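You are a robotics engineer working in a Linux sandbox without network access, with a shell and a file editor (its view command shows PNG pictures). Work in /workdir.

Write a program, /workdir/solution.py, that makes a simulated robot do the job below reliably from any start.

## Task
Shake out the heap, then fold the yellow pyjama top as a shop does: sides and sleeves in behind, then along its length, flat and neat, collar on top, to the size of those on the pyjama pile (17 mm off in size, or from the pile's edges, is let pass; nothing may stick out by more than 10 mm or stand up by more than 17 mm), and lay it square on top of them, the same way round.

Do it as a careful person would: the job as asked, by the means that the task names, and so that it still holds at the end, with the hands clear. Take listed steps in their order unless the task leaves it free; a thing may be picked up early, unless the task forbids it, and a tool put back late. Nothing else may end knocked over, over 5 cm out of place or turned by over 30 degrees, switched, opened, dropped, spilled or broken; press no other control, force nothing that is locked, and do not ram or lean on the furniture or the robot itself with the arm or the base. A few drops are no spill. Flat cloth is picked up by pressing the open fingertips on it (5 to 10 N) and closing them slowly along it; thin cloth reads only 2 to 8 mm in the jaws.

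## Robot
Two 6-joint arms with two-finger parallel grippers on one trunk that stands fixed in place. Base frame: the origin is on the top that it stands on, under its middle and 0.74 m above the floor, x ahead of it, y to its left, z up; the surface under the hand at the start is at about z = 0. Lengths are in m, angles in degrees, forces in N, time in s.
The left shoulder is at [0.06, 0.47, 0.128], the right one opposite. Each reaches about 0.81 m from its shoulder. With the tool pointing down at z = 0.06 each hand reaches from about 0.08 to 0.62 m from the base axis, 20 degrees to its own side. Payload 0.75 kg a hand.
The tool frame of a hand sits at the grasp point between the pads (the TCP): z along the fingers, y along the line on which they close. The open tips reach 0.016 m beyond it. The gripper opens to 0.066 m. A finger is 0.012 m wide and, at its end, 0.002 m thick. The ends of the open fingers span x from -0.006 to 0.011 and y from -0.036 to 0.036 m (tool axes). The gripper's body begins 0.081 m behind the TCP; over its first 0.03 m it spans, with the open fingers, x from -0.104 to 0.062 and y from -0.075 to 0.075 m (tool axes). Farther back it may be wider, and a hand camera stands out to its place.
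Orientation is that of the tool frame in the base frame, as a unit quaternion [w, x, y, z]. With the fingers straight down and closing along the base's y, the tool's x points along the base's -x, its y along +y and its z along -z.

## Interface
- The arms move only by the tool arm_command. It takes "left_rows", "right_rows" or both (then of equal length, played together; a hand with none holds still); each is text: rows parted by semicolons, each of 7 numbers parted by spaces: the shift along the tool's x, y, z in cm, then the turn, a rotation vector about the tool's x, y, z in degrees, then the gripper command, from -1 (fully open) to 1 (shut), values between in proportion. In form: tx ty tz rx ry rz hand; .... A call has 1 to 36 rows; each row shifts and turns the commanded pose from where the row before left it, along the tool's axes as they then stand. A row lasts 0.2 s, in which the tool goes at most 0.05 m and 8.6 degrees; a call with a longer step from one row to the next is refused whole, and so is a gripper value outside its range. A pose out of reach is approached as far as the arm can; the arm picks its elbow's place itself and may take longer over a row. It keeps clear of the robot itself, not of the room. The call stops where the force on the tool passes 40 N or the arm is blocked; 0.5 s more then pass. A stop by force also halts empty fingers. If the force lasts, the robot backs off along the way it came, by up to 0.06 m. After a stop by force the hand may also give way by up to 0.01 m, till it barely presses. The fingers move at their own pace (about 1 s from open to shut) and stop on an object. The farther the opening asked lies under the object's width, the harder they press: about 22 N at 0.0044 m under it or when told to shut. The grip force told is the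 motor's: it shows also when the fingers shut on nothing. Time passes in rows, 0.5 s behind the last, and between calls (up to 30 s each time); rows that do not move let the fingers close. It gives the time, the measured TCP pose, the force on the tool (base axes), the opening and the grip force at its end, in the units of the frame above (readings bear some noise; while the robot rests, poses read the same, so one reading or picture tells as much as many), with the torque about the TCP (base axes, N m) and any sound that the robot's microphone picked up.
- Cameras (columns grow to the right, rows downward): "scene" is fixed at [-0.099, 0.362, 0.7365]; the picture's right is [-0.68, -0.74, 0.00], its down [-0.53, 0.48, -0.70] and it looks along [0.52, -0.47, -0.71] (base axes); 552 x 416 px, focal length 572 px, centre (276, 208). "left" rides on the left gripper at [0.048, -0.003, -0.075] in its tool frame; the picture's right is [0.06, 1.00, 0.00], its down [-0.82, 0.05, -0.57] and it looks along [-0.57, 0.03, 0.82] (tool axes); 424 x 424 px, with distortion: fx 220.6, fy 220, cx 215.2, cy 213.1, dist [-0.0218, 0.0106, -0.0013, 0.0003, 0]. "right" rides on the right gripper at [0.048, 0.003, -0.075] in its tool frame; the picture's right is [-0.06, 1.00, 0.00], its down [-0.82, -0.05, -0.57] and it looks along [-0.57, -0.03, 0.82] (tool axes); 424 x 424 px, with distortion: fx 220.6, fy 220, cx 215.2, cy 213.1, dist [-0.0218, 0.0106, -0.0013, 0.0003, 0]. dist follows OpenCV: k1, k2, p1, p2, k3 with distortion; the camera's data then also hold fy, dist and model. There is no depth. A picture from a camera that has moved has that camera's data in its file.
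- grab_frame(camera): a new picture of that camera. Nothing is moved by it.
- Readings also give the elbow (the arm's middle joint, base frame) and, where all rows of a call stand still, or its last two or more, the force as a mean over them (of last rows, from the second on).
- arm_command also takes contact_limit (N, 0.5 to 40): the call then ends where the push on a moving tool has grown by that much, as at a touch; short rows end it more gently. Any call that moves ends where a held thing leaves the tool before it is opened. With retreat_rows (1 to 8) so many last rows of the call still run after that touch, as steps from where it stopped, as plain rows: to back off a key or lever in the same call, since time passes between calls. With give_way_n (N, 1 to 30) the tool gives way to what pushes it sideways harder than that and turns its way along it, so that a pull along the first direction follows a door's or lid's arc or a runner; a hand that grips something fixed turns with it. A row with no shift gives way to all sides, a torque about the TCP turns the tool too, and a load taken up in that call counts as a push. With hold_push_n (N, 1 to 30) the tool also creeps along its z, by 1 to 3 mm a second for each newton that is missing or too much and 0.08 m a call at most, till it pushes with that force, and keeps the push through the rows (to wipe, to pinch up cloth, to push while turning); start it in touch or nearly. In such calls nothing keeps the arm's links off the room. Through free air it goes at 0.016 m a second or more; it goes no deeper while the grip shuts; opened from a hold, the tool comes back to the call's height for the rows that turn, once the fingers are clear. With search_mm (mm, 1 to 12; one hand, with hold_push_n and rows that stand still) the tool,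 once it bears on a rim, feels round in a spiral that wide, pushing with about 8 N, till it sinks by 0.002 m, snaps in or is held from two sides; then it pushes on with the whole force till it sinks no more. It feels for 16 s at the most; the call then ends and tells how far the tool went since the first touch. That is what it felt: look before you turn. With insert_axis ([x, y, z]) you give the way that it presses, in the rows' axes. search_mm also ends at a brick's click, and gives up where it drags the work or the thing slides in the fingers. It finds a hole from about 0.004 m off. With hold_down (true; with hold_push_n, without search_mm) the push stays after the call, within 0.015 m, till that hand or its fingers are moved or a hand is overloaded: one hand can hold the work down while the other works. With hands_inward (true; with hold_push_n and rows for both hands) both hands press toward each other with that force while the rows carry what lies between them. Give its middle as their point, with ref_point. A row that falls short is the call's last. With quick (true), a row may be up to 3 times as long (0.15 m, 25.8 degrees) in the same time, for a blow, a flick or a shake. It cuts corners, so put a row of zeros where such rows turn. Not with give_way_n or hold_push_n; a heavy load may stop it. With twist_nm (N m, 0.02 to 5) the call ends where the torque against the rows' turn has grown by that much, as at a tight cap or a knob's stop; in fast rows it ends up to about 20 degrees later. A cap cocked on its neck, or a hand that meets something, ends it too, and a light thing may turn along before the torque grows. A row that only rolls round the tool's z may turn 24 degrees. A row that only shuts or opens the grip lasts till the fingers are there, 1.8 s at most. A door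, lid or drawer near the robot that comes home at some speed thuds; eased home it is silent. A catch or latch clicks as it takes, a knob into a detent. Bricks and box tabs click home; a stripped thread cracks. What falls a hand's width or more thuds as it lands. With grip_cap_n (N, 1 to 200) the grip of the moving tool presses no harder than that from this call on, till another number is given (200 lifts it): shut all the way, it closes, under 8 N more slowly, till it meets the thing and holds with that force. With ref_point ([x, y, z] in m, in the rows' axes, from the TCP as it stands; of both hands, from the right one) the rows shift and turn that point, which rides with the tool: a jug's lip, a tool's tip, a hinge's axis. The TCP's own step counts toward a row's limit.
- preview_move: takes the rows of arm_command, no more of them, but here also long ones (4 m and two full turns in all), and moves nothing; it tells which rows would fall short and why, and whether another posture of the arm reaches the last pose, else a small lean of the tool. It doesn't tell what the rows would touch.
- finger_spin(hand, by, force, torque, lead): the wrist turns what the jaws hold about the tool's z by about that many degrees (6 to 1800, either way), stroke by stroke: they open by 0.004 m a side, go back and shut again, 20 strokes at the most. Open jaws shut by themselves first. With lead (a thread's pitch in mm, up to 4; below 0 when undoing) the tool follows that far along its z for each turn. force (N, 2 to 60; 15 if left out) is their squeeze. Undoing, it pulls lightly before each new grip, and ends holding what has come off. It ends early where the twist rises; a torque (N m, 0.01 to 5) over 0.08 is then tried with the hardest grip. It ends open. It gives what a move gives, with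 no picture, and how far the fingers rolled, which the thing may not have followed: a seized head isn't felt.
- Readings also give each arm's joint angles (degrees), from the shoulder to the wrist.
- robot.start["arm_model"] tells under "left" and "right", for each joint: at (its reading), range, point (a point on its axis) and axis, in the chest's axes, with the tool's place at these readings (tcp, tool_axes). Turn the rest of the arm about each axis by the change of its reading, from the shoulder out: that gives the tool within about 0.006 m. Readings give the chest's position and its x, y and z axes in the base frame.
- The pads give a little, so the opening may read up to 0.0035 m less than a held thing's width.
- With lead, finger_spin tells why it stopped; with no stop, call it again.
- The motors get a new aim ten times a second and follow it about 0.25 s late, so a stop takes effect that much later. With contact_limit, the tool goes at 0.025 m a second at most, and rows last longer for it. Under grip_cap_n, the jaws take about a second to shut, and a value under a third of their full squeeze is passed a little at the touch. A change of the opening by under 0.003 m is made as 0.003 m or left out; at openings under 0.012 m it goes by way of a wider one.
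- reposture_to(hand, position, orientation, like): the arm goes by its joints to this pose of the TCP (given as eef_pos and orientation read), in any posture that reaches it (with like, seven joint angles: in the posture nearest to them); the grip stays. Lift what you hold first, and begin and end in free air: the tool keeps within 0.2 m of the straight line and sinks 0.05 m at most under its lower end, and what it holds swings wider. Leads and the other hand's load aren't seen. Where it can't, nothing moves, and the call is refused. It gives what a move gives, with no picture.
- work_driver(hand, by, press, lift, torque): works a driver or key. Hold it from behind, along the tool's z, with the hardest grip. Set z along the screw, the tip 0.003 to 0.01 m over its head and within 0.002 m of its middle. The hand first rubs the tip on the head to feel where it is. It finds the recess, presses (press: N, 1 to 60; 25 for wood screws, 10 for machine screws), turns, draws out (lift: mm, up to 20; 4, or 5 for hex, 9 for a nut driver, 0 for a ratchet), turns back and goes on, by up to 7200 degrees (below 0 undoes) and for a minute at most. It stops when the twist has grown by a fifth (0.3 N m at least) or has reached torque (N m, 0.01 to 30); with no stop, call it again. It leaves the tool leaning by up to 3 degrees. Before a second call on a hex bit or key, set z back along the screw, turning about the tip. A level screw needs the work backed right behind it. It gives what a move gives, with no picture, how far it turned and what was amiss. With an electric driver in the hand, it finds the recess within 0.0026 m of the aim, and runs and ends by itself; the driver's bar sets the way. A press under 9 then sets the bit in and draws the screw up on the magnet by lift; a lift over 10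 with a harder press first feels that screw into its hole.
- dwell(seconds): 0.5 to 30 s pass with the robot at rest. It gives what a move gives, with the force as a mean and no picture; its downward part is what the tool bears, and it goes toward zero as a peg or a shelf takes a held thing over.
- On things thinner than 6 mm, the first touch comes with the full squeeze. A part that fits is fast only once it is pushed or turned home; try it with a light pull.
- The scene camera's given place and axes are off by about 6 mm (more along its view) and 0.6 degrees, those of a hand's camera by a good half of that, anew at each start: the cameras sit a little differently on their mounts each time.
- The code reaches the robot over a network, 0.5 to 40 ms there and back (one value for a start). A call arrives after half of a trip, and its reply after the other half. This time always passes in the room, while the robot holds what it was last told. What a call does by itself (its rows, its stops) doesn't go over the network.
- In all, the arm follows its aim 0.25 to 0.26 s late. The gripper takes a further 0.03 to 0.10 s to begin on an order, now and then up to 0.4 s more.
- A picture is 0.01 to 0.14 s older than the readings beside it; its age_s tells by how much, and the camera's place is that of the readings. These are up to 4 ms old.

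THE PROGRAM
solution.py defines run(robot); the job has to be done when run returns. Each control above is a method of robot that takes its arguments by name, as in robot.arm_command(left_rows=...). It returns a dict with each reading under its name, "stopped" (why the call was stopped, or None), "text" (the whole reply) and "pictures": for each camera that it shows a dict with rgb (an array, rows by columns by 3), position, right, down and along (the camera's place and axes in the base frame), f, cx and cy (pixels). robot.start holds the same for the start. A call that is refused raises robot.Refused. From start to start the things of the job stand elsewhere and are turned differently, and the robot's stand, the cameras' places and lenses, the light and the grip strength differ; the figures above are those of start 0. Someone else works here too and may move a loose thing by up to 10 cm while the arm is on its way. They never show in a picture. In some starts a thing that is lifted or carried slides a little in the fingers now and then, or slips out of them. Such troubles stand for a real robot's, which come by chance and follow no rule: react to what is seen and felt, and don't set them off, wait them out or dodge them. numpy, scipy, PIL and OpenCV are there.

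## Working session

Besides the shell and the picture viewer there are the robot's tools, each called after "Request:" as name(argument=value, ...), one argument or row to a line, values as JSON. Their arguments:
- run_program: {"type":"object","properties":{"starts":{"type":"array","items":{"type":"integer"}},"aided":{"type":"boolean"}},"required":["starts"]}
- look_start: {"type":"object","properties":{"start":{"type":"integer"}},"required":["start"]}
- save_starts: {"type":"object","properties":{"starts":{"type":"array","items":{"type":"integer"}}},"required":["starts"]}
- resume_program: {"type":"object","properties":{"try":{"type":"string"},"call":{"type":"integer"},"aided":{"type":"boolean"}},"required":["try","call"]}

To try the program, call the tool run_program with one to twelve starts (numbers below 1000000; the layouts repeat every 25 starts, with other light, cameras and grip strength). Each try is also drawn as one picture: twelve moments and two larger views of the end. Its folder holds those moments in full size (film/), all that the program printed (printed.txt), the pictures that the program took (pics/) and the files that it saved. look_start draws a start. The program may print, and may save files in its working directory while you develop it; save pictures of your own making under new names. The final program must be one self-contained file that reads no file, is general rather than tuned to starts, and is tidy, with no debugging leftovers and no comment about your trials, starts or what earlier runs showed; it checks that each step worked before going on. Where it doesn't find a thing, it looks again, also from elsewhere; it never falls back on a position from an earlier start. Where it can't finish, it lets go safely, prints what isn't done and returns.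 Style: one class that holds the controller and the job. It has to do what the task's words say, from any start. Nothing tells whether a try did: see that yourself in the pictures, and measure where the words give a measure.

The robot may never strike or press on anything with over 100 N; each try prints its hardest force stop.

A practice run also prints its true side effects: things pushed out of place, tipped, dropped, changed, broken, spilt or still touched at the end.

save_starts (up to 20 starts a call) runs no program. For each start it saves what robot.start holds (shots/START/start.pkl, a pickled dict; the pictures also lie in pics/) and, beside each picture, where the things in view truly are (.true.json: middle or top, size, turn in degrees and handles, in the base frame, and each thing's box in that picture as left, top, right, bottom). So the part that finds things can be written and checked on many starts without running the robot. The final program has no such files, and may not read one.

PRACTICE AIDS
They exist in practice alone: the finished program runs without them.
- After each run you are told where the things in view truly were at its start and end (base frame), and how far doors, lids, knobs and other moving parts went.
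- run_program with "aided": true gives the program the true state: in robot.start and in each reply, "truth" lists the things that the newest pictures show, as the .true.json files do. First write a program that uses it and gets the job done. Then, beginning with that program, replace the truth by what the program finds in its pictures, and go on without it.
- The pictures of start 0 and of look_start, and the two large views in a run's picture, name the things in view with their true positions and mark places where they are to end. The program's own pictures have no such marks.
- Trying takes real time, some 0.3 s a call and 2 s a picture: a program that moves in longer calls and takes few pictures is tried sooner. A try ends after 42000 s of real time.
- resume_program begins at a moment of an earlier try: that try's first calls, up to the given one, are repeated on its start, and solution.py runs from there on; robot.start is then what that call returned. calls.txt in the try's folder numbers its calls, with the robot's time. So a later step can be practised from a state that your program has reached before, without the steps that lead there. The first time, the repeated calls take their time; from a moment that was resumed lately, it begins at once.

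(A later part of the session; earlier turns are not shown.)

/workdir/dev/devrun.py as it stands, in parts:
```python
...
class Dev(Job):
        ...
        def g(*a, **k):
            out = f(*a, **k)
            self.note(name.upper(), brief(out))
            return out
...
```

View /workdir/pics/v.png

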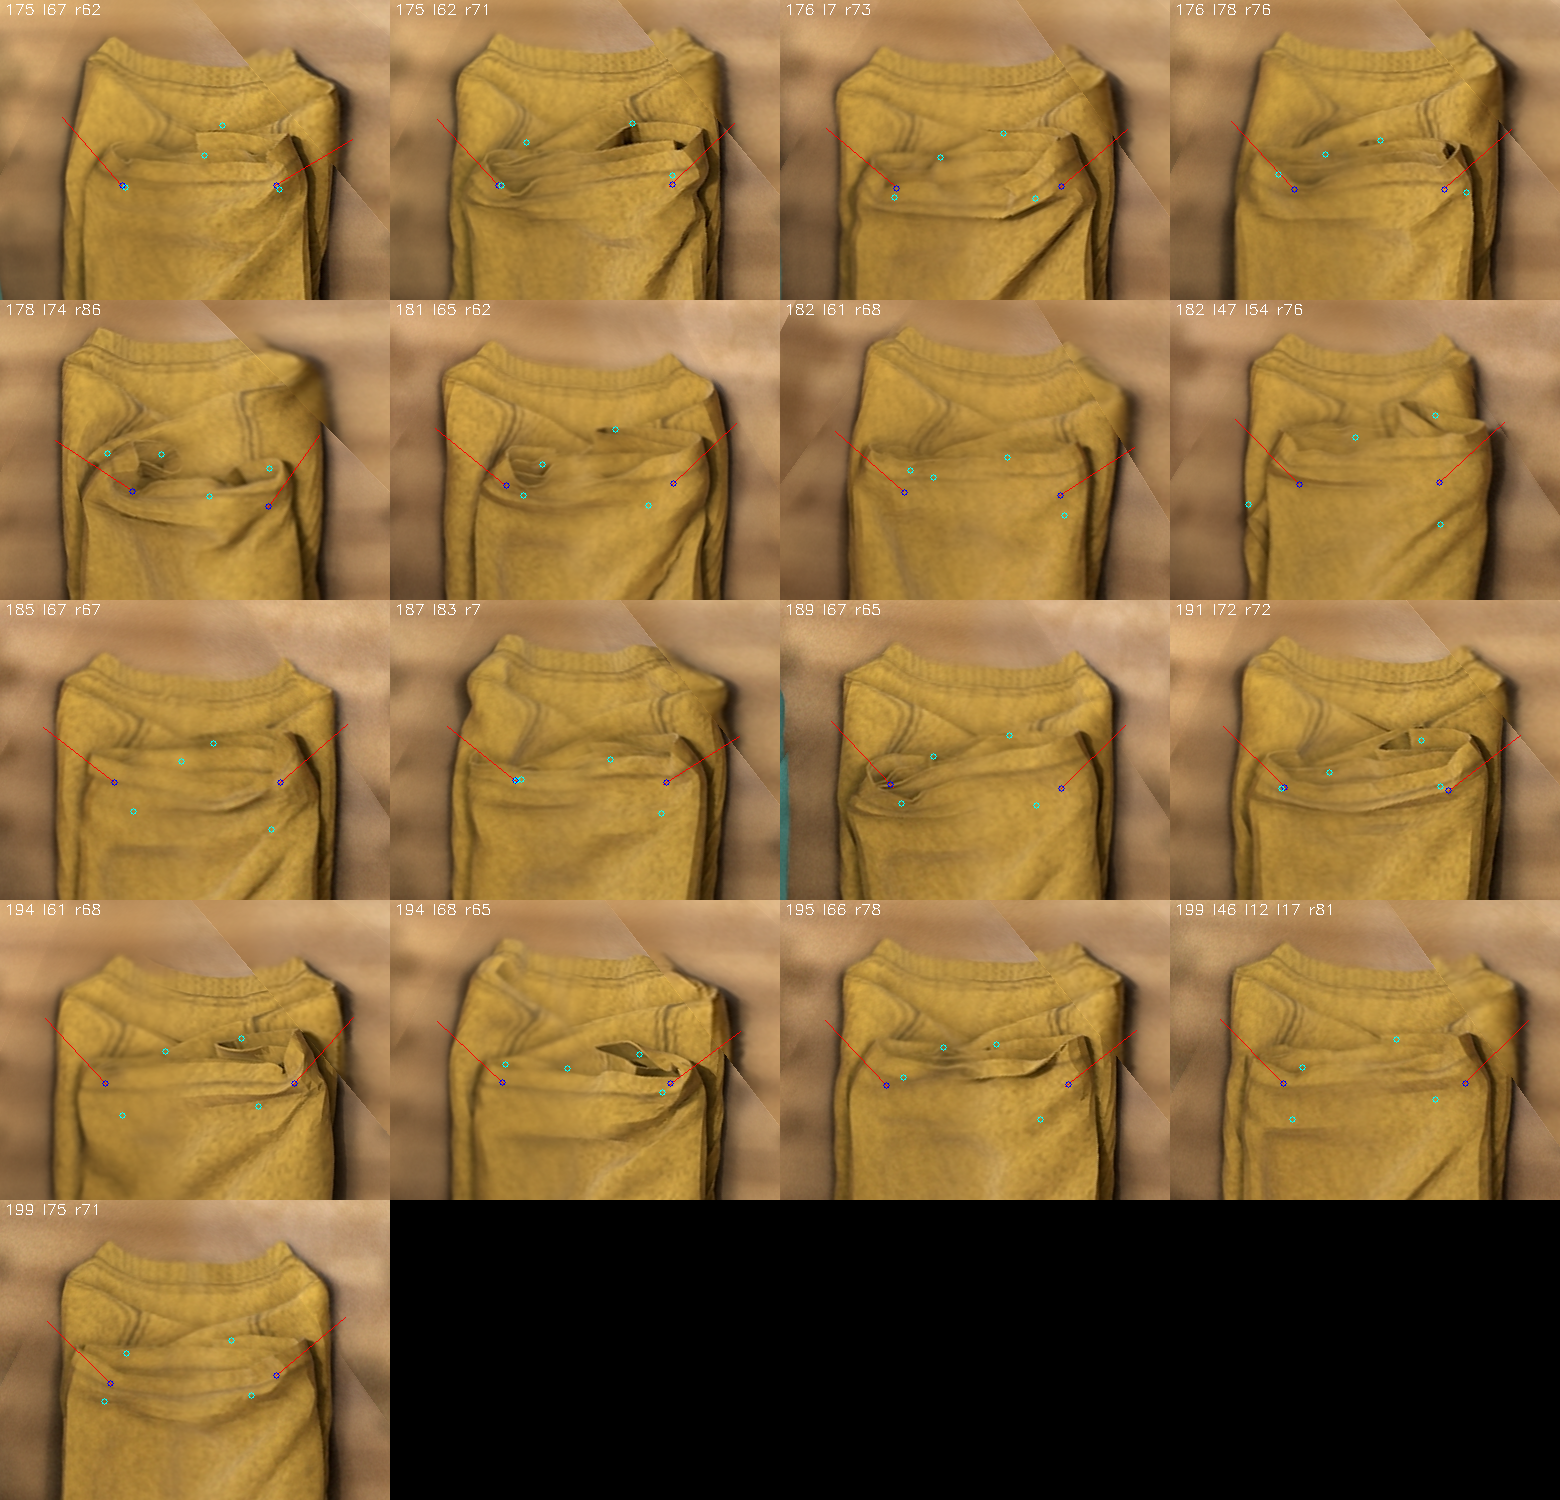

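```bash
cd /workdir/dev; for s in 199 194 185; do echo == $s; grep -m1 -B4 -A22 "PINCH lay_on_pile" /workdir/runs/032_start$s/log.txt | cut -c1-260; done; cat gv.py | head -20; python3 gv.py 032 g_lay_o 194,199,185 lr 6 0.6
```

```text
== 199
[361.0 2711 #297] BARED 0.0
[362.5 2712 #298]    3  l [0.185 0.132 0.043] e[-0. -0.  1.] F[0.1, -0.3, 1.5] g0.0658 r [ 0.193 -0.032  0.041] e[-1. -1. -1.] F[0.1, 1.1, 2.2] g0.066 
[363.7 2721 #299]    3  l [0.184 0.132 0.018] e[-1. -0.  1.] F[-0.1, -0.7, 2.1] g0.0658 
[370.6 2902 #300]    16 {'hold_push_n': 7.0, 'insert_axis': [-0.3918, 0.3746, 0.8403]} l [0.206 0.112 0.007] e[-2. -0.  2.] F[-2.1, 0.6, 6.6] g0.0046 
[370.6 2902 #300] PINCH lay_on_pile left 0.0046
[372.7 2962 #301]    2  l [0.204 0.118 0.012] e[-4.  5. -9.] F[0.3, -0.1, -3.2] g0.0244 
[373.9 2981 #302]    3  l [0.181 0.138 0.021] e[1. 1. 4.] F[-0.3, -0.8, 2.0] g0.0644 
[377.9 3057 #303]    16 {'hold_push_n': 7.0, 'insert_axis': [-0.3918, 0.3746, 0.8403]} l [0.202 0.118 0.004] e[-1.  1. -1.] F[-2.3, 4.1, 11.3] g0.0012 
[377.9 3057 #303] PINCH lay_on_pile left 0.0012
[379.6 3100 #304]    2  l [0.2   0.124 0.007] e[ -2.   6. -12.] F[-1.2, -0.1, -2.5] g0.0211 
[380.8 3126 #305]    3  l [0.19  0.131 0.02 ] e[1. 2. 3.] F[1.2, 0.2, 2.3] g0.0637 
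[384.7 3218 #306]    16 {'hold_push_n': 7.0, 'insert_axis': [-0.3918, 0.3746, 0.8403]} l [0.21  0.111 0.005] e[-1.  2.  0.] F[-3.7, 2.0, 10.2] g0.0017 
[384.7 3218 #306] PINCH lay_on_pile left 0.0017
[385.9 3252 #307]    3  r [ 0.192 -0.031  0.015] e[-2. -0. -2.] F[-0.2, 1.4, 1.9] g0.066 
[394.5 3539 #308]    16 {'hold_push_n': 7.0, 'insert_axis': [0.0, -0.3746, 0.9272]} r [ 0.212 -0.009  0.006] e[-2.  1.  1.] F[-1.8, -3.6, 9.3] g0.0081 
[394.5 3539 #308] PINCH lay_on_pile right 0.0081
[397.2 3618 #309]    11  l [0.309 0.126 0.227] e[-2.  2. -4.] F[-3.0, 2.9, -1.3] g0.0017 r [ 0.32  -0.01   0.226] e[-2.  2. -6.] F[-4.4, -7.6, -4.2] g0.0077 
[397.2 3624 #312] KEEP 17 g_lay_o {'centre': [0.315, 0.016, 0.143], 'corners': [[0.26, 0.105, 0.164], [0.252, -0.053, 0.123], [0.403, -0.052, 0.106], [0.339, 0.108, 0.104]], 'top_z': 0.254, 'own_corners': [[0.283, 0.062, 0.202], [0.319, 0.012, 0.215], [0.272, 
[400.8 3698 #313]    14  l [ 0.172 -0.179  0.216] e[ 3.  3. -6.] F[-1.0, 7.2, -2.1] g0.0017 r [ 0.224 -0.302  0.219] e[ 1.  4. -3.] F[2.2, 2.3, 0.9] g0.0077 
[400.8 3702 #316] KEEP 18 g_lay_o {'centre': [0.21, -0.284, 0.133], 'corners': [[0.129, -0.232, 0.149], [0.175, -0.373, 0.14], [0.316, -0.316, 0.109], [0.173, -0.18, 0.202]], 'top_z': 0.246, 'own_corners': [[0.18, -0.24, 0.191], [0.216, -0.284, 0.205], [0.17, 
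[404.1 3791 #317]    13  l [ 0.319 -0.119  0.055] e[-2.  3. -7.] F[-4.5, 7.5, -0.9] g0.0017 r [ 0.371 -0.246  0.061] e[-4.  1. -1.] F[-0.6, 0.1, 1.9] g0.0077 
[404.1 3799 #320] KEEP 19 g_lay_o {'centre': [0.294, -0.25, 0.06], 'corners': [[0.191, -0.24, 0.031], [0.32, -0.336, 0.048], [0.385, -0.277, 0.053], [0.321, -0.12, 0.053]], 'top_z': 0.111, 'own_corners': [[0.316, -0.167, 0.05], [0.361, -0.227, 0.054], [0.275, 
[407.4 3899 #321]    7  l [ 0.344 -0.089  0.15 ] e[  0.  -0. -32.] F[-1.3, -0.1, -1.5] g0.0317 r [ 0.41  -0.254  0.164] e[ -3.   1. -18.] F[0.5, -0.1, -2.9] g0.0317 
[411.6 3912 #322]    16  l [0.336 0.32  0.323] e[ 8.  1. -5.] F[3.9, -0.7, 2.0] g0.0657 
[416.1 3915 #324]    16  r [ 0.266 -0.221  0.203] e[ 4.  3. -7.] F[3.0, 3.8, 1.7] g0.0657 
[419.9 3918 #327]    12  r [ 0.277 -0.063  0.209] e[-0. -3. -7.] F[-2.3, -6.6, -3.5] g0.0657 
[422.7 3921 #329]    10  r [ 0.404 -0.142  0.191] e[  0.   4. -19.] F[4.8, 5.2, 2.2] g0.0657 
== 194
[383.0 3013 #317] BARED 0.0
[384.4 3014 #318]    3  l [0.188 0.139 0.042] e[-1. -1.  0.] F[0.1, -0.2, 2.9] g0.0657 r [ 0.183 -0.026  0.044] e[-1. -1.  2.] F[-0.3, 0.6, 2.0] g0.0657 
[385.5 3029 #319]    3  l [0.188 0.14  0.018] e[-1. -0.  1.] F[0.2, -0.2, 1.7] g0.0657 
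[394.1 3271 #320]    16 {'hold_push_n': 7.0, 'insert_axis': [-0.3171, 0.3746, 0.8713]} l [0.209 0.12  0.007] e[-1. -1.  2.] F[-1.8, 3.0, 7.5] g0.0061 
[394.1 3271 #320] PINCH lay_on_pile left 0.0061
[395.2 3306 #321]    3  r [ 0.183 -0.025  0.018] e[-1. -0.  1.] F[-0.4, 1.6, 1.9] g0.0657 
[403.7 3576 #322]    16 {'hold_push_n': 7.0, 'insert_axis': [0.0, -0.3746, 0.9272]} r [ 0.205 -0.006  0.008] e[-2. -0.  3.] F[-2.3, -3.6, 7.8] g0.0068 
[403.7 3576 #322] PINCH lay_on_pile right 0.0068
[407.0 3665 #323]    11  l [0.314 0.127 0.229] e[-1.  3. -5.] F[-3.5, 4.2, -3.3] g0.003 r [ 0.312 -0.018  0.228] e[ 1. -0. -6.] F[-4.6, -7.0, -3.9] g0.0049 
[407.0 3669 #326] KEEP 18 g_lay_o {'centre': [0.307, 0.03, 0.143], 'corners': [[0.226, 0.036, 0.089], [0.282, -0.057, 0.112], [0.404, -0.011, 0.111], [0.313, 0.15, 0.221]], 'top_z': 0.253, 'own_corners': [[0.306, 0.087, 0.201], [0.296, 0.03, 0.2], [0.258, 0.03
[410.2 3744 #327]    13  l [ 0.236 -0.144  0.215] e[-0.  4. -8.] F[-1.9, 8.0, -2.9] g0.003 r [ 0.302 -0.274  0.22 ] e[ 4.  1. -4.] F[3.8, 3.0, 0.4] g0.0049 
[410.2 3747 #330] KEEP 19 g_lay_o {'centre': [0.279, -0.237, 0.13], 'corners': [[0.193, -0.181, 0.174], [0.284, -0.327, 0.106], [0.384, -0.239, 0.094], [0.233, -0.123, 0.211]], 'top_z': 0.243, 'own_corners': [[0.239, -0.191, 0.212], [0.271, -0.238, 0.189], [0.
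[413.4 3847 #331]    13  l [ 0.382 -0.075  0.06 ] e[-4.  1. -2.] F[0.1, -1.5, 1.6] g0.003 r [ 0.444 -0.208  0.059] e[-3. -4. -3.] F[-4.5, -0.3, 1.6] g0.0046 
[413.4 3852 #334] KEEP 20 g_lay_o {'centre': [0.357, -0.192, 0.062], 'corners': [[0.253, -0.202, 0.044], [0.383, -0.281, 0.056], [0.449, -0.182, 0.06], [0.38, -0.054, 0.059]], 'top_z': 0.107, 'own_corners': [[0.382, -0.123, 0.051], [0.412, -0.162, 0.054], [0.3
[416.0 3924 #335]    7  l [ 0.406 -0.046  0.147] e[ -1.  -3. -35.] F[-1.2, 2.1, -3.1] g0.0319 r [ 0.487 -0.21   0.163] e[  0.  -1. -19.] F[-3.1, -0.9, -2.3] g0.0315 
[419.9 3938 #336]    17  l [0.336 0.319 0.323] e[ 7. -1. -5.] F[4.0, -1.1, 2.0] g0.0661 
[424.2 3941 #338]    15  r [ 0.342 -0.188  0.195] e[  4.   3. -15.] F[4.2, 4.9, 1.4] g0.0657 
[427.8 3944 #341]    11  r [ 0.383 -0.108  0.21 ] e[-0. -2. -6.] F[-4.7, -6.3, -3.4] g0.0657 
[429.6 3946 #343]    6  r [ 0.512 -0.121  0.204] e[-3. -1. -3.] F[-1.9, -1.9, 0.9] g0.0657 
[431.8 3948 #345]    8  r [ 0.46  -0.275  0.196] e[  3.   3. -22.] F[3.8, 2.6, -0.5] g0.0657 
[432.5 3949 #347] KEEP 21 laid {'centre': [0.352, -0.191, 0.06], 'corners': [[0.25, -0.201, 0.028], [0.379, -0.281, 0.057], [0.46, -0.198, 0.054], [0.401, -0.037, 0.041]], 'top_z': 0.1, 'own_corners': [[0.41, -0.095, 0.057], [0.407, -0.161, 0.054], [0.318, -0.
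[432.5 3949 #347] OVERHANGS [[ 0.0063 -0.125 ]
 [ 0.0002 -0.0022]]
[432.5 3949 #347] PRINT While laying the top on the pile, the top's front does not show: starting over.
[432.5 3949 #347] PUT DOWN NoneType: None

[432.5 3951 #350] KEEP 22 g_mishap {'centre': [0.352, -0.191, 0.06], 'corners': [[0.25, -0.201, 0.028], [0.379, -0.281, 0.057], [0.46, -0.198, 0.054], [0.401, -0.037, 0.041]], 'top_z': 0.1, 'own_corners': [[0.41, -0.095, 0.057], [0.407, -0.161, 0.054], [0.318,
== 185
[374.8 2854 #313] BARED 0.0
[376.1 2855 #314]    3  l [0.183 0.11  0.043] e[-2.  1.  1.] F[0.1, -0.7, 2.7] g0.0659 r [ 0.191 -0.047  0.04 ] e[-1.  0. -2.] F[0.1, 1.7, 1.4] g0.0659 
[377.3 2865 #315]    3  l [0.184 0.109 0.017] e[-0. -0.  0.] F[-0.4, 0.9, 2.6] g0.0659 
[385.8 3120 #316]    16 {'hold_push_n': 7.0, 'insert_axis': [-0.3918, 0.3746, 0.8403]} l [0.204 0.088 0.007] e[-2. -1.  2.] F[-1.3, 2.5, 7.8] g0.0067 
[385.8 3120 #316] PINCH lay_on_pile left 0.0067
[386.9 3159 #317]    3  r [ 0.192 -0.047  0.015] e[-1. -0. -1.] F[-0.1, -0.4, 4.7] g0.0659 
[395.5 3476 #318]    16 {'hold_push_n': 7.0, 'insert_axis': [0.0, -0.3746, 0.9272]} r [ 0.209 -0.023  0.008] e[-2.  1.  2.] F[-2.2, -3.7, 8.8] g0.0067 
[395.5 3476 #318] PINCH lay_on_pile right 0.0067
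[398.2 3570 #319]    11  l [0.307 0.101 0.228] e[-3.  0. -6.] F[-3.1, 3.3, -2.2] g0.0062 r [ 0.314 -0.026  0.229] e[-3.  1. -6.] F[-3.7, -4.5, -3.5] g0.0062 
[398.2 3575 #322] KEEP 18 g_lay_o {'centre': [0.311, 0.045, 0.165], 'corners': [[0.275, 0.123, 0.121], [0.313, -0.044, 0.213], [0.359, -0.021, 0.097], [0.317, 0.132, 0.127]], 'top_z': 0.258, 'own_corners': [[0.291, 0.048, 0.215], [0.309, 0.032, 0.215], [0.31, 
[401.7 3665 #323]    14  l [ 0.173 -0.171  0.214] e[ -1.   1. -10.] F[-0.9, 7.5, -2.1] g0.0062 r [ 0.215 -0.291  0.221] e[ 1.  3. -4.] F[2.0, 3.2, 1.1] g0.0062 
[401.7 3669 #326] KEEP 19 g_lay_o {'centre': [0.197, -0.232, 0.15], 'corners': [[0.121, -0.203, 0.206], [0.216, -0.312, 0.182], [0.264, -0.29, 0.091], [0.188, -0.147, 0.161]], 'top_z': 0.248, 'own_corners': [[0.174, -0.236, 0.205], [0.197, -0.242, 0.199], [0.1
[404.9 3763 #327]    13  l [ 0.329 -0.121  0.058] e[-3.  1. -4.] F[1.2, -2.4, 2.3] g0.0063 r [ 0.366 -0.244  0.06 ] e[-5. -1. -2.] F[-2.3, -0.8, 0.5] g0.006 
[404.9 3768 #330] KEEP 20 g_lay_o {'centre': [0.294, -0.197, 0.058], 'corners': [[0.189, -0.149, 0.036], [0.246, -0.306, 0.041], [0.371, -0.258, 0.052], [0.326, -0.095, 0.051]], 'top_z': 0.108, 'own_corners': [[0.339, -0.178, 0.072], [0.355, -0.191, 0.062], [0
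[407.6 3851 #331]    7  l [ 0.355 -0.089  0.149] e[ -0.  -0. -33.] F[0.9, -1.1, -0.5] g0.0316 r [ 0.408 -0.255  0.165] e[ -1.   0. -17.] F[0.0, 0.1, -2.4] g0.0321 
[411.7 3856 #332]    16  l [0.334 0.319 0.322] e[ 6. -0. -6.] F[4.2, -1.2, 2.0] g0.0657 
[416.4 3860 #334]    17  r [ 0.267 -0.213  0.199] e[  2.   1. -12.] F[1.5, 1.3, -0.8] g0.0659 
[420.1 3863 #337]    12  r [ 0.281 -0.071  0.207] e[ 2. -2. -6.] F[-2.9, -6.1, -3.2] g0.0659 
[422.7 3866 #339]    10  r [ 0.411 -0.146  0.19 ] e[  1.   4. -20.] F[5.2, 3.3, 1.8] g0.0659 
[428.1 3870 #342]    20  r [ 0.378 -0.267  0.201] e[-1.  1. -4.] F[-4.7, -1.7, -2.0] g0.0659 
[428.1 3871 #343] KEEP 21 laid {'centre': [0.297, -0.195, 0.056], 'corners': [[0.189, -0.148, 0.043], [0.246, -0.305, 0.042], [0.416, -0.225, 0.06], [0.363, -0.093, 0.053]], 'top_z': 0.092, 'own_corners': [[0.373, -0.161, 0.063], [0.362, -0.189, 0.056], [0.29,
[428.1 3871 #343] OVERHANGS [[ 0.0044 -0.109 ]
 [-0.0004 -0.0003]]
[428.1 3871 #343] OVERHANGS [[-0.0407  0.021 ]
 [ 0.0044 -0.0065]]
[430.2 3873 #344]    7  r [ 0.333 -0.319  0.319] e[ 5.  0. -9.] F[2.8, 0.2, 1.8] g0.0659 
[433.5 3875 #345]    13  l [ 0.333 -0.112  0.162] e[ -1.   3. -11.] F[-4.1, 6.5, -2.0] g0.0396 r [ 0.384 -0.228  0.173] e[ 0. -2.  0.] F[-0.1, -1.2, 1.5] g0.04 
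"""gv.py run tags starts cams cols scale: raw pictures"""
exec(open('/workdir/dev/mv.py').read().split("if __name__")[0])
a=sys.argv; ims=[]
for f in files(a[1],a[2].split(','),None if a[3]=='all' else a[3].split(',')):
    for p in vw.load(f)['pics']:
        if p['camera'][0] in a[4]:
            im=p['rgb']; im=np.clip(im*min(1.8,200/np.percentile(im,97)),0,255).astype('u1')
            if p['down'][2]>0.3 or (p['camera']!='scene' and p['down'][2]>-0.3): im=im[::-1,::-1]
            im=cv2.resize(im,None,fx=float(a[6]),fy=float(a[6]),interpolation=cv2.INTER_AREA)
            cv2.putText(im,f.split('/')[-2].split('start')[1]+' '+os.path.basename(f)[1:-4]+' '+p['camera'][0],(3,14),0,0.45,(255,255,255),1); ims.append(im)
vw.sheet(ims,int(a[5]),'/workdir/pics/v.png')
```

View /workdir/pics/v.png

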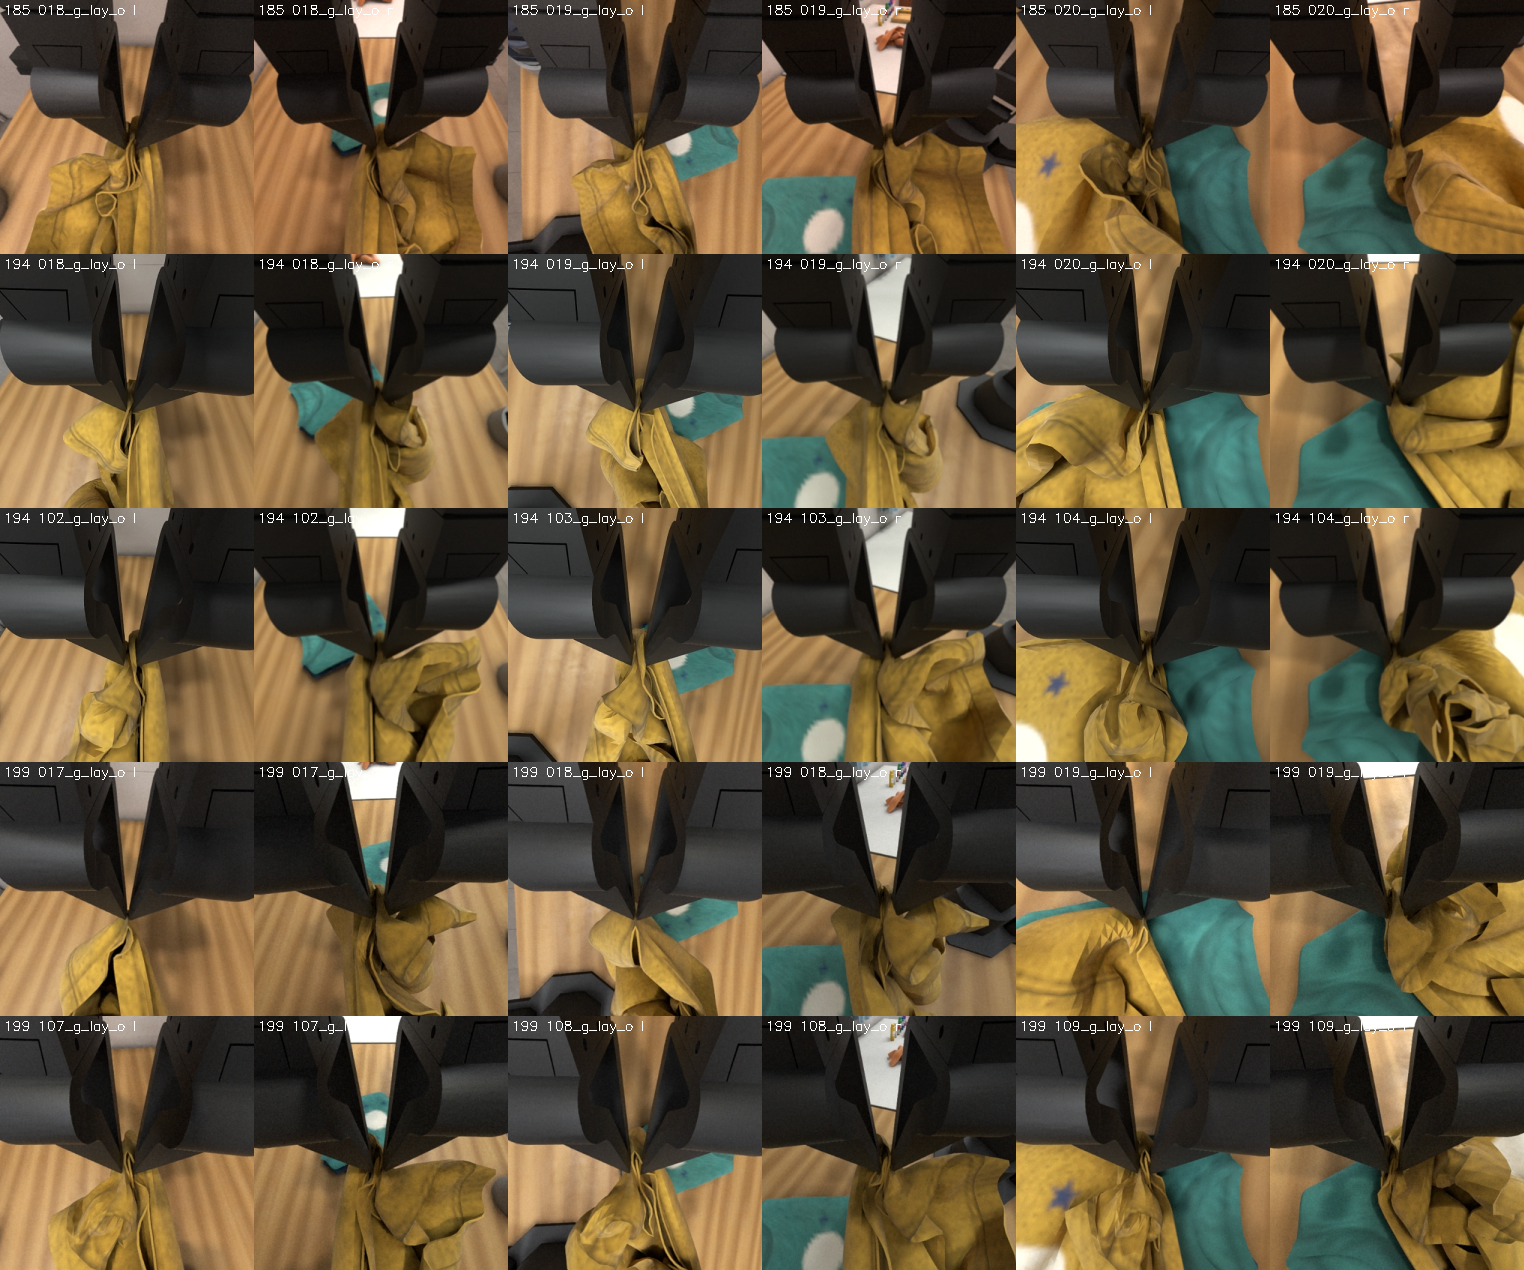

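```bash
cd /workdir/dev; cat > gp.py <<'EOF'
"""gp.py runs: corner grips: span, gaps at pinch and after the lift, first overhangs"""
import sys,glob,re,numpy as np
num=lambda l,k:float(re.search(r"'%s': (-?[0-9.]+)"%k,l).group(1))
def tips(line): return {h:(np.array(x.split(),float),float(g)) for h,x,g in re.findall(r' ([lr]) \[([^\]]*)\] e\[[^\]]*\] F\[[^\]]*\] g([0-9.]+)',line)}
rows=[]
for run in sys.argv[1].split(','):
  for d in sorted(glob.glob(f'/workdir/runs/{run}_start*')):
    L=open(d+'/log.txt').read().split('\n')
    for i in [j for j,l in enumerate(L) if 'PINCH lay_on_pile right' in l and len(tips(L[j+1]))==2]:
        sp=[l for l in L[:i] if 'SEE_PACK {' in l][-1]
        jl=[j for j in range(i) if 'PINCH lay_on_pile left' in L[j]][-1]
        a={**tips(L[jl-1]),**tips(L[i-1])}; b=tips(L[i+1])
        res=''; 
        for j in range(i,min(i+400,len(L))):
            if 'OVERHANGS' in L[j]: prev=L[j]+L[j+1]
            if 'FAULT_OF' in L[j]:
                v=[round(1e3*float(x)) for x in re.findall(r'-?[0-9]+\.[0-9]*',prev.split('OVERHANGS')[1])]; res='%s size %d %d off %d %s'%(v,v[0]+v[1],v[2]+v[3],(v[2]-v[3])/2,L[j].split('FAULT_OF')[1][-14:]); break
            if 'PRINT' in L[j]: res=L[j][-45:]; break
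        try: hw=num(sp,'hem_width')
        except: hw=0
        span=np.linalg.norm((a['l'][0]-a['r'][0])[:2])
        rows.append((num(sp,'width')-span,'%s %s w%d hw%d L%d hem%d span %d depth %.0f lifted %d g %.1f %.1f -> %.1f %.1f %s'%(run,d.split('start')[1],1e3*num(sp,'width'),1e3*hw,1e3*num(sp,'length'),1e3*num(sp,'hem'),1e3*span,500*(num(sp,'width')-span),1e3*np.linalg.norm(b['l'][0]-b['r'][0]),1e3*a['l'][1],1e3*a['r'][1],1e3*b['l'][1],1e3*b['r'][1],res)))
for r in sorted(rows): print(r[1])
EOF
python3 gp.py 029,030,031,032
```

```text
031 171 w167 hw164 L247 hem178 span 110 depth 28 lifted 123 g 6.6 7.8 -> 6.0 7.4 [0, 5, 7, 0] size 5 7 off 3  None
031 138 w167 hw158 L249 hem182 span 110 depth 28 lifted 126 g 7.4 8.1 -> 6.8 7.1 [2, 3, -2, 18] size 5 16 off -10 he pile's size
029 137 w180 hw162 L249 hem175 span 121 depth 29 lifted 136 g 6.5 7.1 -> 5.9 6.5 [8, -2, 8, 5] size 6 13 off 1  None
030 163 w182 hw169 L246 hem174 span 123 depth 29 lifted 138 g 6.5 6.6 -> 6.1 6.3 [0, 0, 4, 9] size 0 13 off -2  None
032 194 w185 hw174 L239 hem179 span 126 depth 29 lifted 145 g 6.1 6.8 -> 3.0 4.9 the top's front does not show: starting over.
029 138 w184 hw171 L242 hem182 span 124 depth 30 lifted 139 g 7.1 7.7 -> 3.4 7.1 [-8, -15, 12, 9] size -23 21 off 1 he pile's size
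030 165 w187 hw176 L252 hem173 span 127 depth 30 lifted 144 g 6.3 6.7 -> 5.9 6.1 [-3, 17, 12, 14] size 14 26 off -1 he pile's size
031 152 w184 hw172 L247 hem174 span 124 depth 30 lifted 139 g 7.0 7.0 -> 6.5 6.5 [5, -7, 2, 7] size -2 9 off -2  None
029 134 w173 hw153 L241 hem179 span 113 depth 30 lifted 130 g 4.3 7.9 -> 3.4 7.5 [1397.5 10054 #1070] PRINT BUG cap
032 182 w157 hw142 L252 hem179 span 96 depth 30 lifted 110 g 5.4 7.6 -> 2.9 6.8 [-10, -8, 17, 24] size -18 41 off -3 he pile's size
031 155 w176 hw165 L251 hem169 span 115 depth 30 lifted 128 g 6.6 5.7 -> 5.9 5.5 [6, 13, -6, 3] size 19 -3 off -4 he pile's size
030 171 w183 hw173 L263 hem163 span 122 depth 30 lifted 134 g 7.3 7.4 -> 6.6 7.1 [0, -2, 11, 7] size -2 18 off 2 he pile's size
031 152 w177 hw174 L252 hem163 span 116 depth 30 lifted 132 g 4.1 7.6 -> 3.8 6.7 7] PRINT failed the top's front does not show
032 175 w177 hw166 L253 hem177 span 116 depth 30 lifted 135 g 6.2 7.1 -> 5.0 6.6 [-8, 8, -3, 13] size 0 10 off -8  None
031 165 w178 hw166 L249 hem178 span 116 depth 31 lifted 131 g 7.0 6.5 -> 6.7 5.9 [-11, 13, 4, 7] size 2 11 off -1  None
032 182 w166 hw153 L257 hem171 span 103 depth 31 lifted 119 g 6.1 6.8 -> 6.1 6.5 [-4, 0, 3, 23] size -4 26 off -10 he pile's size
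031 147 w171 hw158 L242 hem170 span 108 depth 31 lifted 127 g 6.3 6.7 -> 5.9 6.3 [-12, -7, 6, -8] size -19 -2 off 7 he pile's size
029 146 w186 hw172 L259 hem160 span 123 depth 31 lifted 142 g 6.7 8.1 -> 6.1 7.8 [1461.3 10052 #1090] PRINT BUG cap
032 191 w172 hw158 L251 hem175 span 109 depth 31 lifted 126 g 7.2 7.2 -> 6.8 6.8 [-7, -2, -1, 3] size -9 2 off -2  None
030 161 w190 hw180 L256 hem165 span 127 depth 31 lifted 144 g 7.8 6.5 -> 6.9 6.1 [1, 15, 38, -12] size 16 26 off 25 he pile's size
029 135 w175 hw158 L239 hem182 span 112 depth 31 lifted 125 g 8.0 7.3 -> 7.5 6.7 [1486.2 10001 #1152] PRINT BUG cap
029 131 w184 hw178 L245 hem174 span 120 depth 32 lifted 136 g 7.0 7.3 -> 6.6 7.0 [1399.4 10141 #1079] PRINT BUG cap
030 167 w188 hw172 L253 hem162 span 124 depth 32 lifted 139 g 7.6 6.4 -> 6.8 5.2 [-19, -11, 7, 7] size -30 14 off 0 he pile's size
032 189 w178 hw163 L246 hem177 span 114 depth 32 lifted 130 g 6.7 6.5 -> 6.3 5.9 [-7, 4, 7, 0] size -3 7 off 3  None
030 174 w180 hw164 L248 hem171 span 115 depth 32 lifted 132 g 5.2 6.8 -> 3.3 6.3 p's front does not show: shaking it out anew.
032 195 w186 hw170 L249 hem177 span 121 depth 32 lifted 137 g 6.6 7.8 -> 6.1 7.4 [-15, 4, 5, 5] size -11 10 off 0 re on the pile
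029 135 w178 hw160 L245 hem174 span 113 depth 32 lifted 127 g 7.7 7.5 -> 7.0 6.3 [10, -14, 2, 11] size -4 13 off -4  None
032 194 w178 hw160 L249 hem178 span 112 depth 33 lifted 127 g 6.8 6.5 -> 6.1 6.1 [-7, 0, 7, -8] size -7 -1 off 7  None
032 199 w186 hw170 L246 hem178 span 120 depth 33 lifted 136 g 1.7 8.1 -> 1.7 7.7 the top's front does not show: starting over.
029 143 w177 hw164 L244 hem174 span 110 depth 33 lifted 126 g 6.6 6.1 -> 6.1 5.5 [5, -9, 0, 5] size -4 5 off -2  None
030 155 w176 hw157 L245 hem176 span 109 depth 33 lifted 124 g 7.7 7.7 -> 7.0 7.5 [-1, 7, 3, 8] size 6 11 off -2  None
030 150 w182 hw163 L241 hem180 span 115 depth 33 lifted 130 g 7.0 7.2 -> 6.8 6.8 [-5, 3, 7, -4] size -2 3 off 5  None
030 154 w186 hw169 L247 hem173 span 119 depth 33 lifted 134 g 6.2 6.9 -> 5.5 6.4 [-13, 10, 4, 2] size -3 6 off 1  None
031 173 w175 hw156 L250 hem171 span 108 depth 33 lifted 123 g 6.8 7.9 -> 6.1 7.6 [7, 0, 1, 7] size 7 8 off -3  None
029 147 w182 hw164 L231 hem179 span 115 depth 33 lifted 132 g 3.3 6.7 -> 3.3 5.9 [12, -18, 9, -4] size -6 5 off 6 re on the pile
030 171 w183 hw166 L261 hem168 span 116 depth 33 lifted 129 g 6.9 8.3 -> 5.2 7.6 [-5, 2, 12, 18] size -3 30 off -3 he pile's size
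031 155 w172 hw155 L241 hem181 span 104 depth 34 lifted 118 g 6.4 7.5 -> 5.7 6.8 [-9, 3, 0, 1] size -6 1 off 0  None
031 146 w178 hw156 L250 hem177 span 110 depth 34 lifted 124 g 6.7 8.1 -> 6.4 7.5 [-4, 4, 3, 4] size 0 7 off 0  None
030 173 w186 hw164 L243 hem181 span 118 depth 34 lifted 135 g 6.5 7.2 -> 4.0 6.8 [2, 3, 2, 15] size 5 17 off -6 he pile's size
032 199 w179 hw169 L247 hem178 span 110 depth 34 lifted 125 g 7.5 7.1 -> 7.0 6.7 [-2, 4, 2, 6] size 2 8 off -2  None
032 175 w172 hw152 L250 hem177 span 103 depth 34 lifted 117 g 6.7 6.2 -> 6.3 5.5 [-3, -12, 4, -6] size -15 -2 off 5 he pile's size
029 143 w178 hw163 L243 hem172 span 108 depth 35 lifted 126 g 7.5 7.5 -> 6.9 7.0 [2, -6, 0, 4] size -4 4 off -2  None
031 158 w178 hw166 L243 hem179 span 108 depth 35 lifted 123 g 6.7 7.6 -> 6.2 7.3 [-1, 3, -2, 5] size 2 3 off -3  None
030 174 w182 hw163 L243 hem178 span 112 depth 35 lifted 125 g 8.0 6.2 -> 7.6 5.9 [-9, 6, 6, 0] size -3 6 off 3  None
030 171 w184 hw162 L257 hem164 span 114 depth 35 lifted 128 g 6.9 7.4 -> 6.5 6.8 [6, -5, 25, 9] size 1 34 off 8 he pile's size
029 141 w175 hw155 L244 hem182 span 105 depth 35 lifted 119 g 6.8 7.2 -> 6.8 6.8 [-2, -6, 0, 9] size -8 9 off -4  None
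032 176 w180 hw160 L243 hem175 span 110 depth 35 lifted 124 g 7.0 7.3 -> 6.7 7.0 [-3, -3, 19, -9] size -6 10 off 14 re on the pile
029 131 w175 hw152 L244 hem180 span 105 depth 35 lifted 119 g 7.3 8.0 -> 4.6 7.3 [-1, -7, -8, 13] size -8 5 off -10  None
032 176 w170 hw152 L253 hem175 span 100 depth 35 lifted 110 g 7.8 7.6 -> 7.0 7.3 [-5, 0, -11, 18] size -5 7 off -14 re on the pile
029 137 w189 hw173 L248 hem177 span 118 depth 35 lifted 135 g 8.1 7.7 -> 7.1 6.8 [10, -1, -8, 25] size 9 17 off -16 he pile's size
030 173 w182 hw159 L241 hem178 span 111 depth 35 lifted 127 g 6.5 7.6 -> 6.1 7.2 [4, 5, 5, 12] size 9 17 off -3 he pile's size
029 138 w186 hw162 L248 hem174 span 115 depth 35 lifted 129 g 8.1 8.7 -> 4.7 8.1 [-4, 2, 7, 8] size -2 15 off 0  None
032 185 w182 hw161 L240 hem179 span 111 depth 35 lifted 127 g 6.7 6.7 -> 6.2 6.2 [-7, 0, 10, -11] size -7 -1 off 10  None
032 181 w183 hw163 L247 hem178 span 111 depth 36 lifted 123 g 6.5 6.2 -> 6.2 4.6 [-5, 6, 7, -4] size 1 3 off 5  None
031 142 w182 hw159 L263 hem157 span 110 depth 36 lifted 126 g 6.3 7.7 -> 5.3 7.0 the top's front does not show: starting over.
031 158 w179 hw156 L242 hem182 span 106 depth 36 lifted 119 g 7.3 6.7 -> 7.0 6.2 [-4, -4, 3, -4] size -8 -1 off 3  None
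030 173 w185 hw159 L248 hem172 span 112 depth 36 lifted 129 g 3.6 6.5 -> 3.2 6.1 [-8, -6, 0, 12] size -14 12 off -6 he pile's size
031 161 w178 hw153 L244 hem181 span 103 depth 37 lifted 119 g 7.8 7.1 -> 7.6 6.5 [0, 1, 12, 4] size 1 16 off 4  None
030 161 w188 hw160 L257 hem169 span 113 depth 37 lifted 130 g 8.2 7.1 -> 7.3 6.5 [3023.1 16082 #2232] PRINT BUG cap
029 144 w175 hw146 L237 hem186 span 100 depth 37 lifted 115 g 6.9 7.6 -> 6.3 7.1 [9, -4, 0, 5] size 5 5 off -2  None
032 187 w176 hw148 L251 hem179 span 101 depth 37 lifted 116 g 8.3 7.0 -> 7.7 6.4 [-4, -8, 13, -1] size -12 12 off 7  None
029 126 w178 hw150 L248 hem176 span 101 depth 38 lifted 116 g 6.0 8.5 -> 5.7 8.1 [-9, -8, -2, 10] size -17 8 off -6 he pile's size
030 152 w179 hw150 L249 hem171 span 102 depth 38 lifted 116 g 8.1 8.1 -> 7.3 7.3 [-6, -1, -1, -3] size -7 -4 off 1  None
032 178 w169 hw130 L255 hem173 span 91 depth 39 lifted 106 g 7.4 8.6 -> 6.5 8.3 [13, -5, -1, 3] size 8 2 off -2  None
029 146 w183 hw150 L250 hem168 span 103 depth 40 lifted 117 g 8.1 7.2 -> 7.5 7.0 p's front does not show: shaking it out anew.
030 158 w179 hw148 L237 hem192 span 98 depth 40 lifted 113 g 7.0 7.3 -> 6.5 6.2 [-9, 5, 3, 0] size -4 3 off 1  None
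031 134 w166 hw131 L232 hem191 span 84 depth 41 lifted 102 g 7.3 6.1 -> 6.7 5.3 [-1, 26, 28, -27] size 25 1 off 27 he pile's size
029 134 w166 hw130 L239 hem184 span 83 depth 41 lifted 98 g 7.2 8.3 -> 6.7 7.3 [3, -9, -3, -2] size -6 -5 off 0  None
030 155 w171 hw128 L238 hem187 span 80 depth 45 lifted 97 g 7.9 6.8 -> 6.8 6.4 [1, 17, 19, -17] size 18 2 off 18 he pile's size
```

```bash
cd /workdir/dev; python3 - <<'EOF'
s=open('gp.py').read()
s=s.replace("        rows.append((num(sp,'width')-span,'","""        ax=lambda l:[float(x) for x in re.search(r"insert_axis': \\[([^\\]]*)\\]",l).group(1).split(',')]
        j1=[j for j in range(max(0,i-20),i) if 'PINCH lay_on_pile left' in L[j]][0]
        al,ar=ax(L[jl-1]),ax(L[i-1]); ang=lambda v:(round(np.degrees(np.arctan2(v[0],v[2]))),round(np.degrees(np.arcsin(abs(v[1])))))
        fz=lambda l:float(re.search(r'F\\[([^\\]]*)\\]',l).group(1).split(',')[2])
        res='%s %s z %d %d Fz %.0f %.0f '%(ang(al),ang(ar),1e3*tips(L[j1-1])['l'][0][2],1e3*a['r'][0][2],fz(L[j1-1]),fz(L[i-1]))+res[-25:]
        rows.append((ang(al),'""")
open('/tmp/gp2.py','w').write(s)
EOF
python3 /tmp/gp2.py 027,028,029,030,031,032 | cut -d' ' -f1-4,9-
```

```text
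Traceback (most recent call last):
  File "/tmp/gp2.py", line 24, in <module>
    al,ar=ax(L[jl-1]),ax(L[i-1]); ang=lambda v:(round(np.degrees(np.arctan2(v[0],v[2]))),round(np.degrees(np.arcsin(abs(v[1])))))
          ~~^^^^^^^^^
  File "/tmp/gp2.py", line 22, in <lambda>
    ax=lambda l:[float(x) for x in re.search(r"insert_axis': \[([^\]]*)\]",l).group(1).split(',')]
                                   ^^^^^^^^^^^^^^^^^^^^^^^^^^^^^^^^^^^^^^^^^^^^^^^^
AttributeError: 'NoneType' object has no attribute 'group'
```

```bash
cd /workdir/dev; python3 /tmp/gp2.py 029,030,031,032 | cut -d' ' -f1-4,9-
```

```text
Traceback (most recent call last):
  File "/tmp/gp2.py", line 24, in <module>
    al,ar=ax(L[jl-1]),ax(L[i-1]); ang=lambda v:(round(np.degrees(np.arctan2(v[0],v[2]))),round(np.degrees(np.arcsin(abs(v[1])))))
          ~~^^^^^^^^^
  File "/tmp/gp2.py", line 22, in <lambda>
    ax=lambda l:[float(x) for x in re.search(r"insert_axis': \[([^\]]*)\]",l).group(1).split(',')]
                                   ^^^^^^^^^^^^^^^^^^^^^^^^^^^^^^^^^^^^^^^^^^^^^^^^
AttributeError: 'NoneType' object has no attribute 'group'
```

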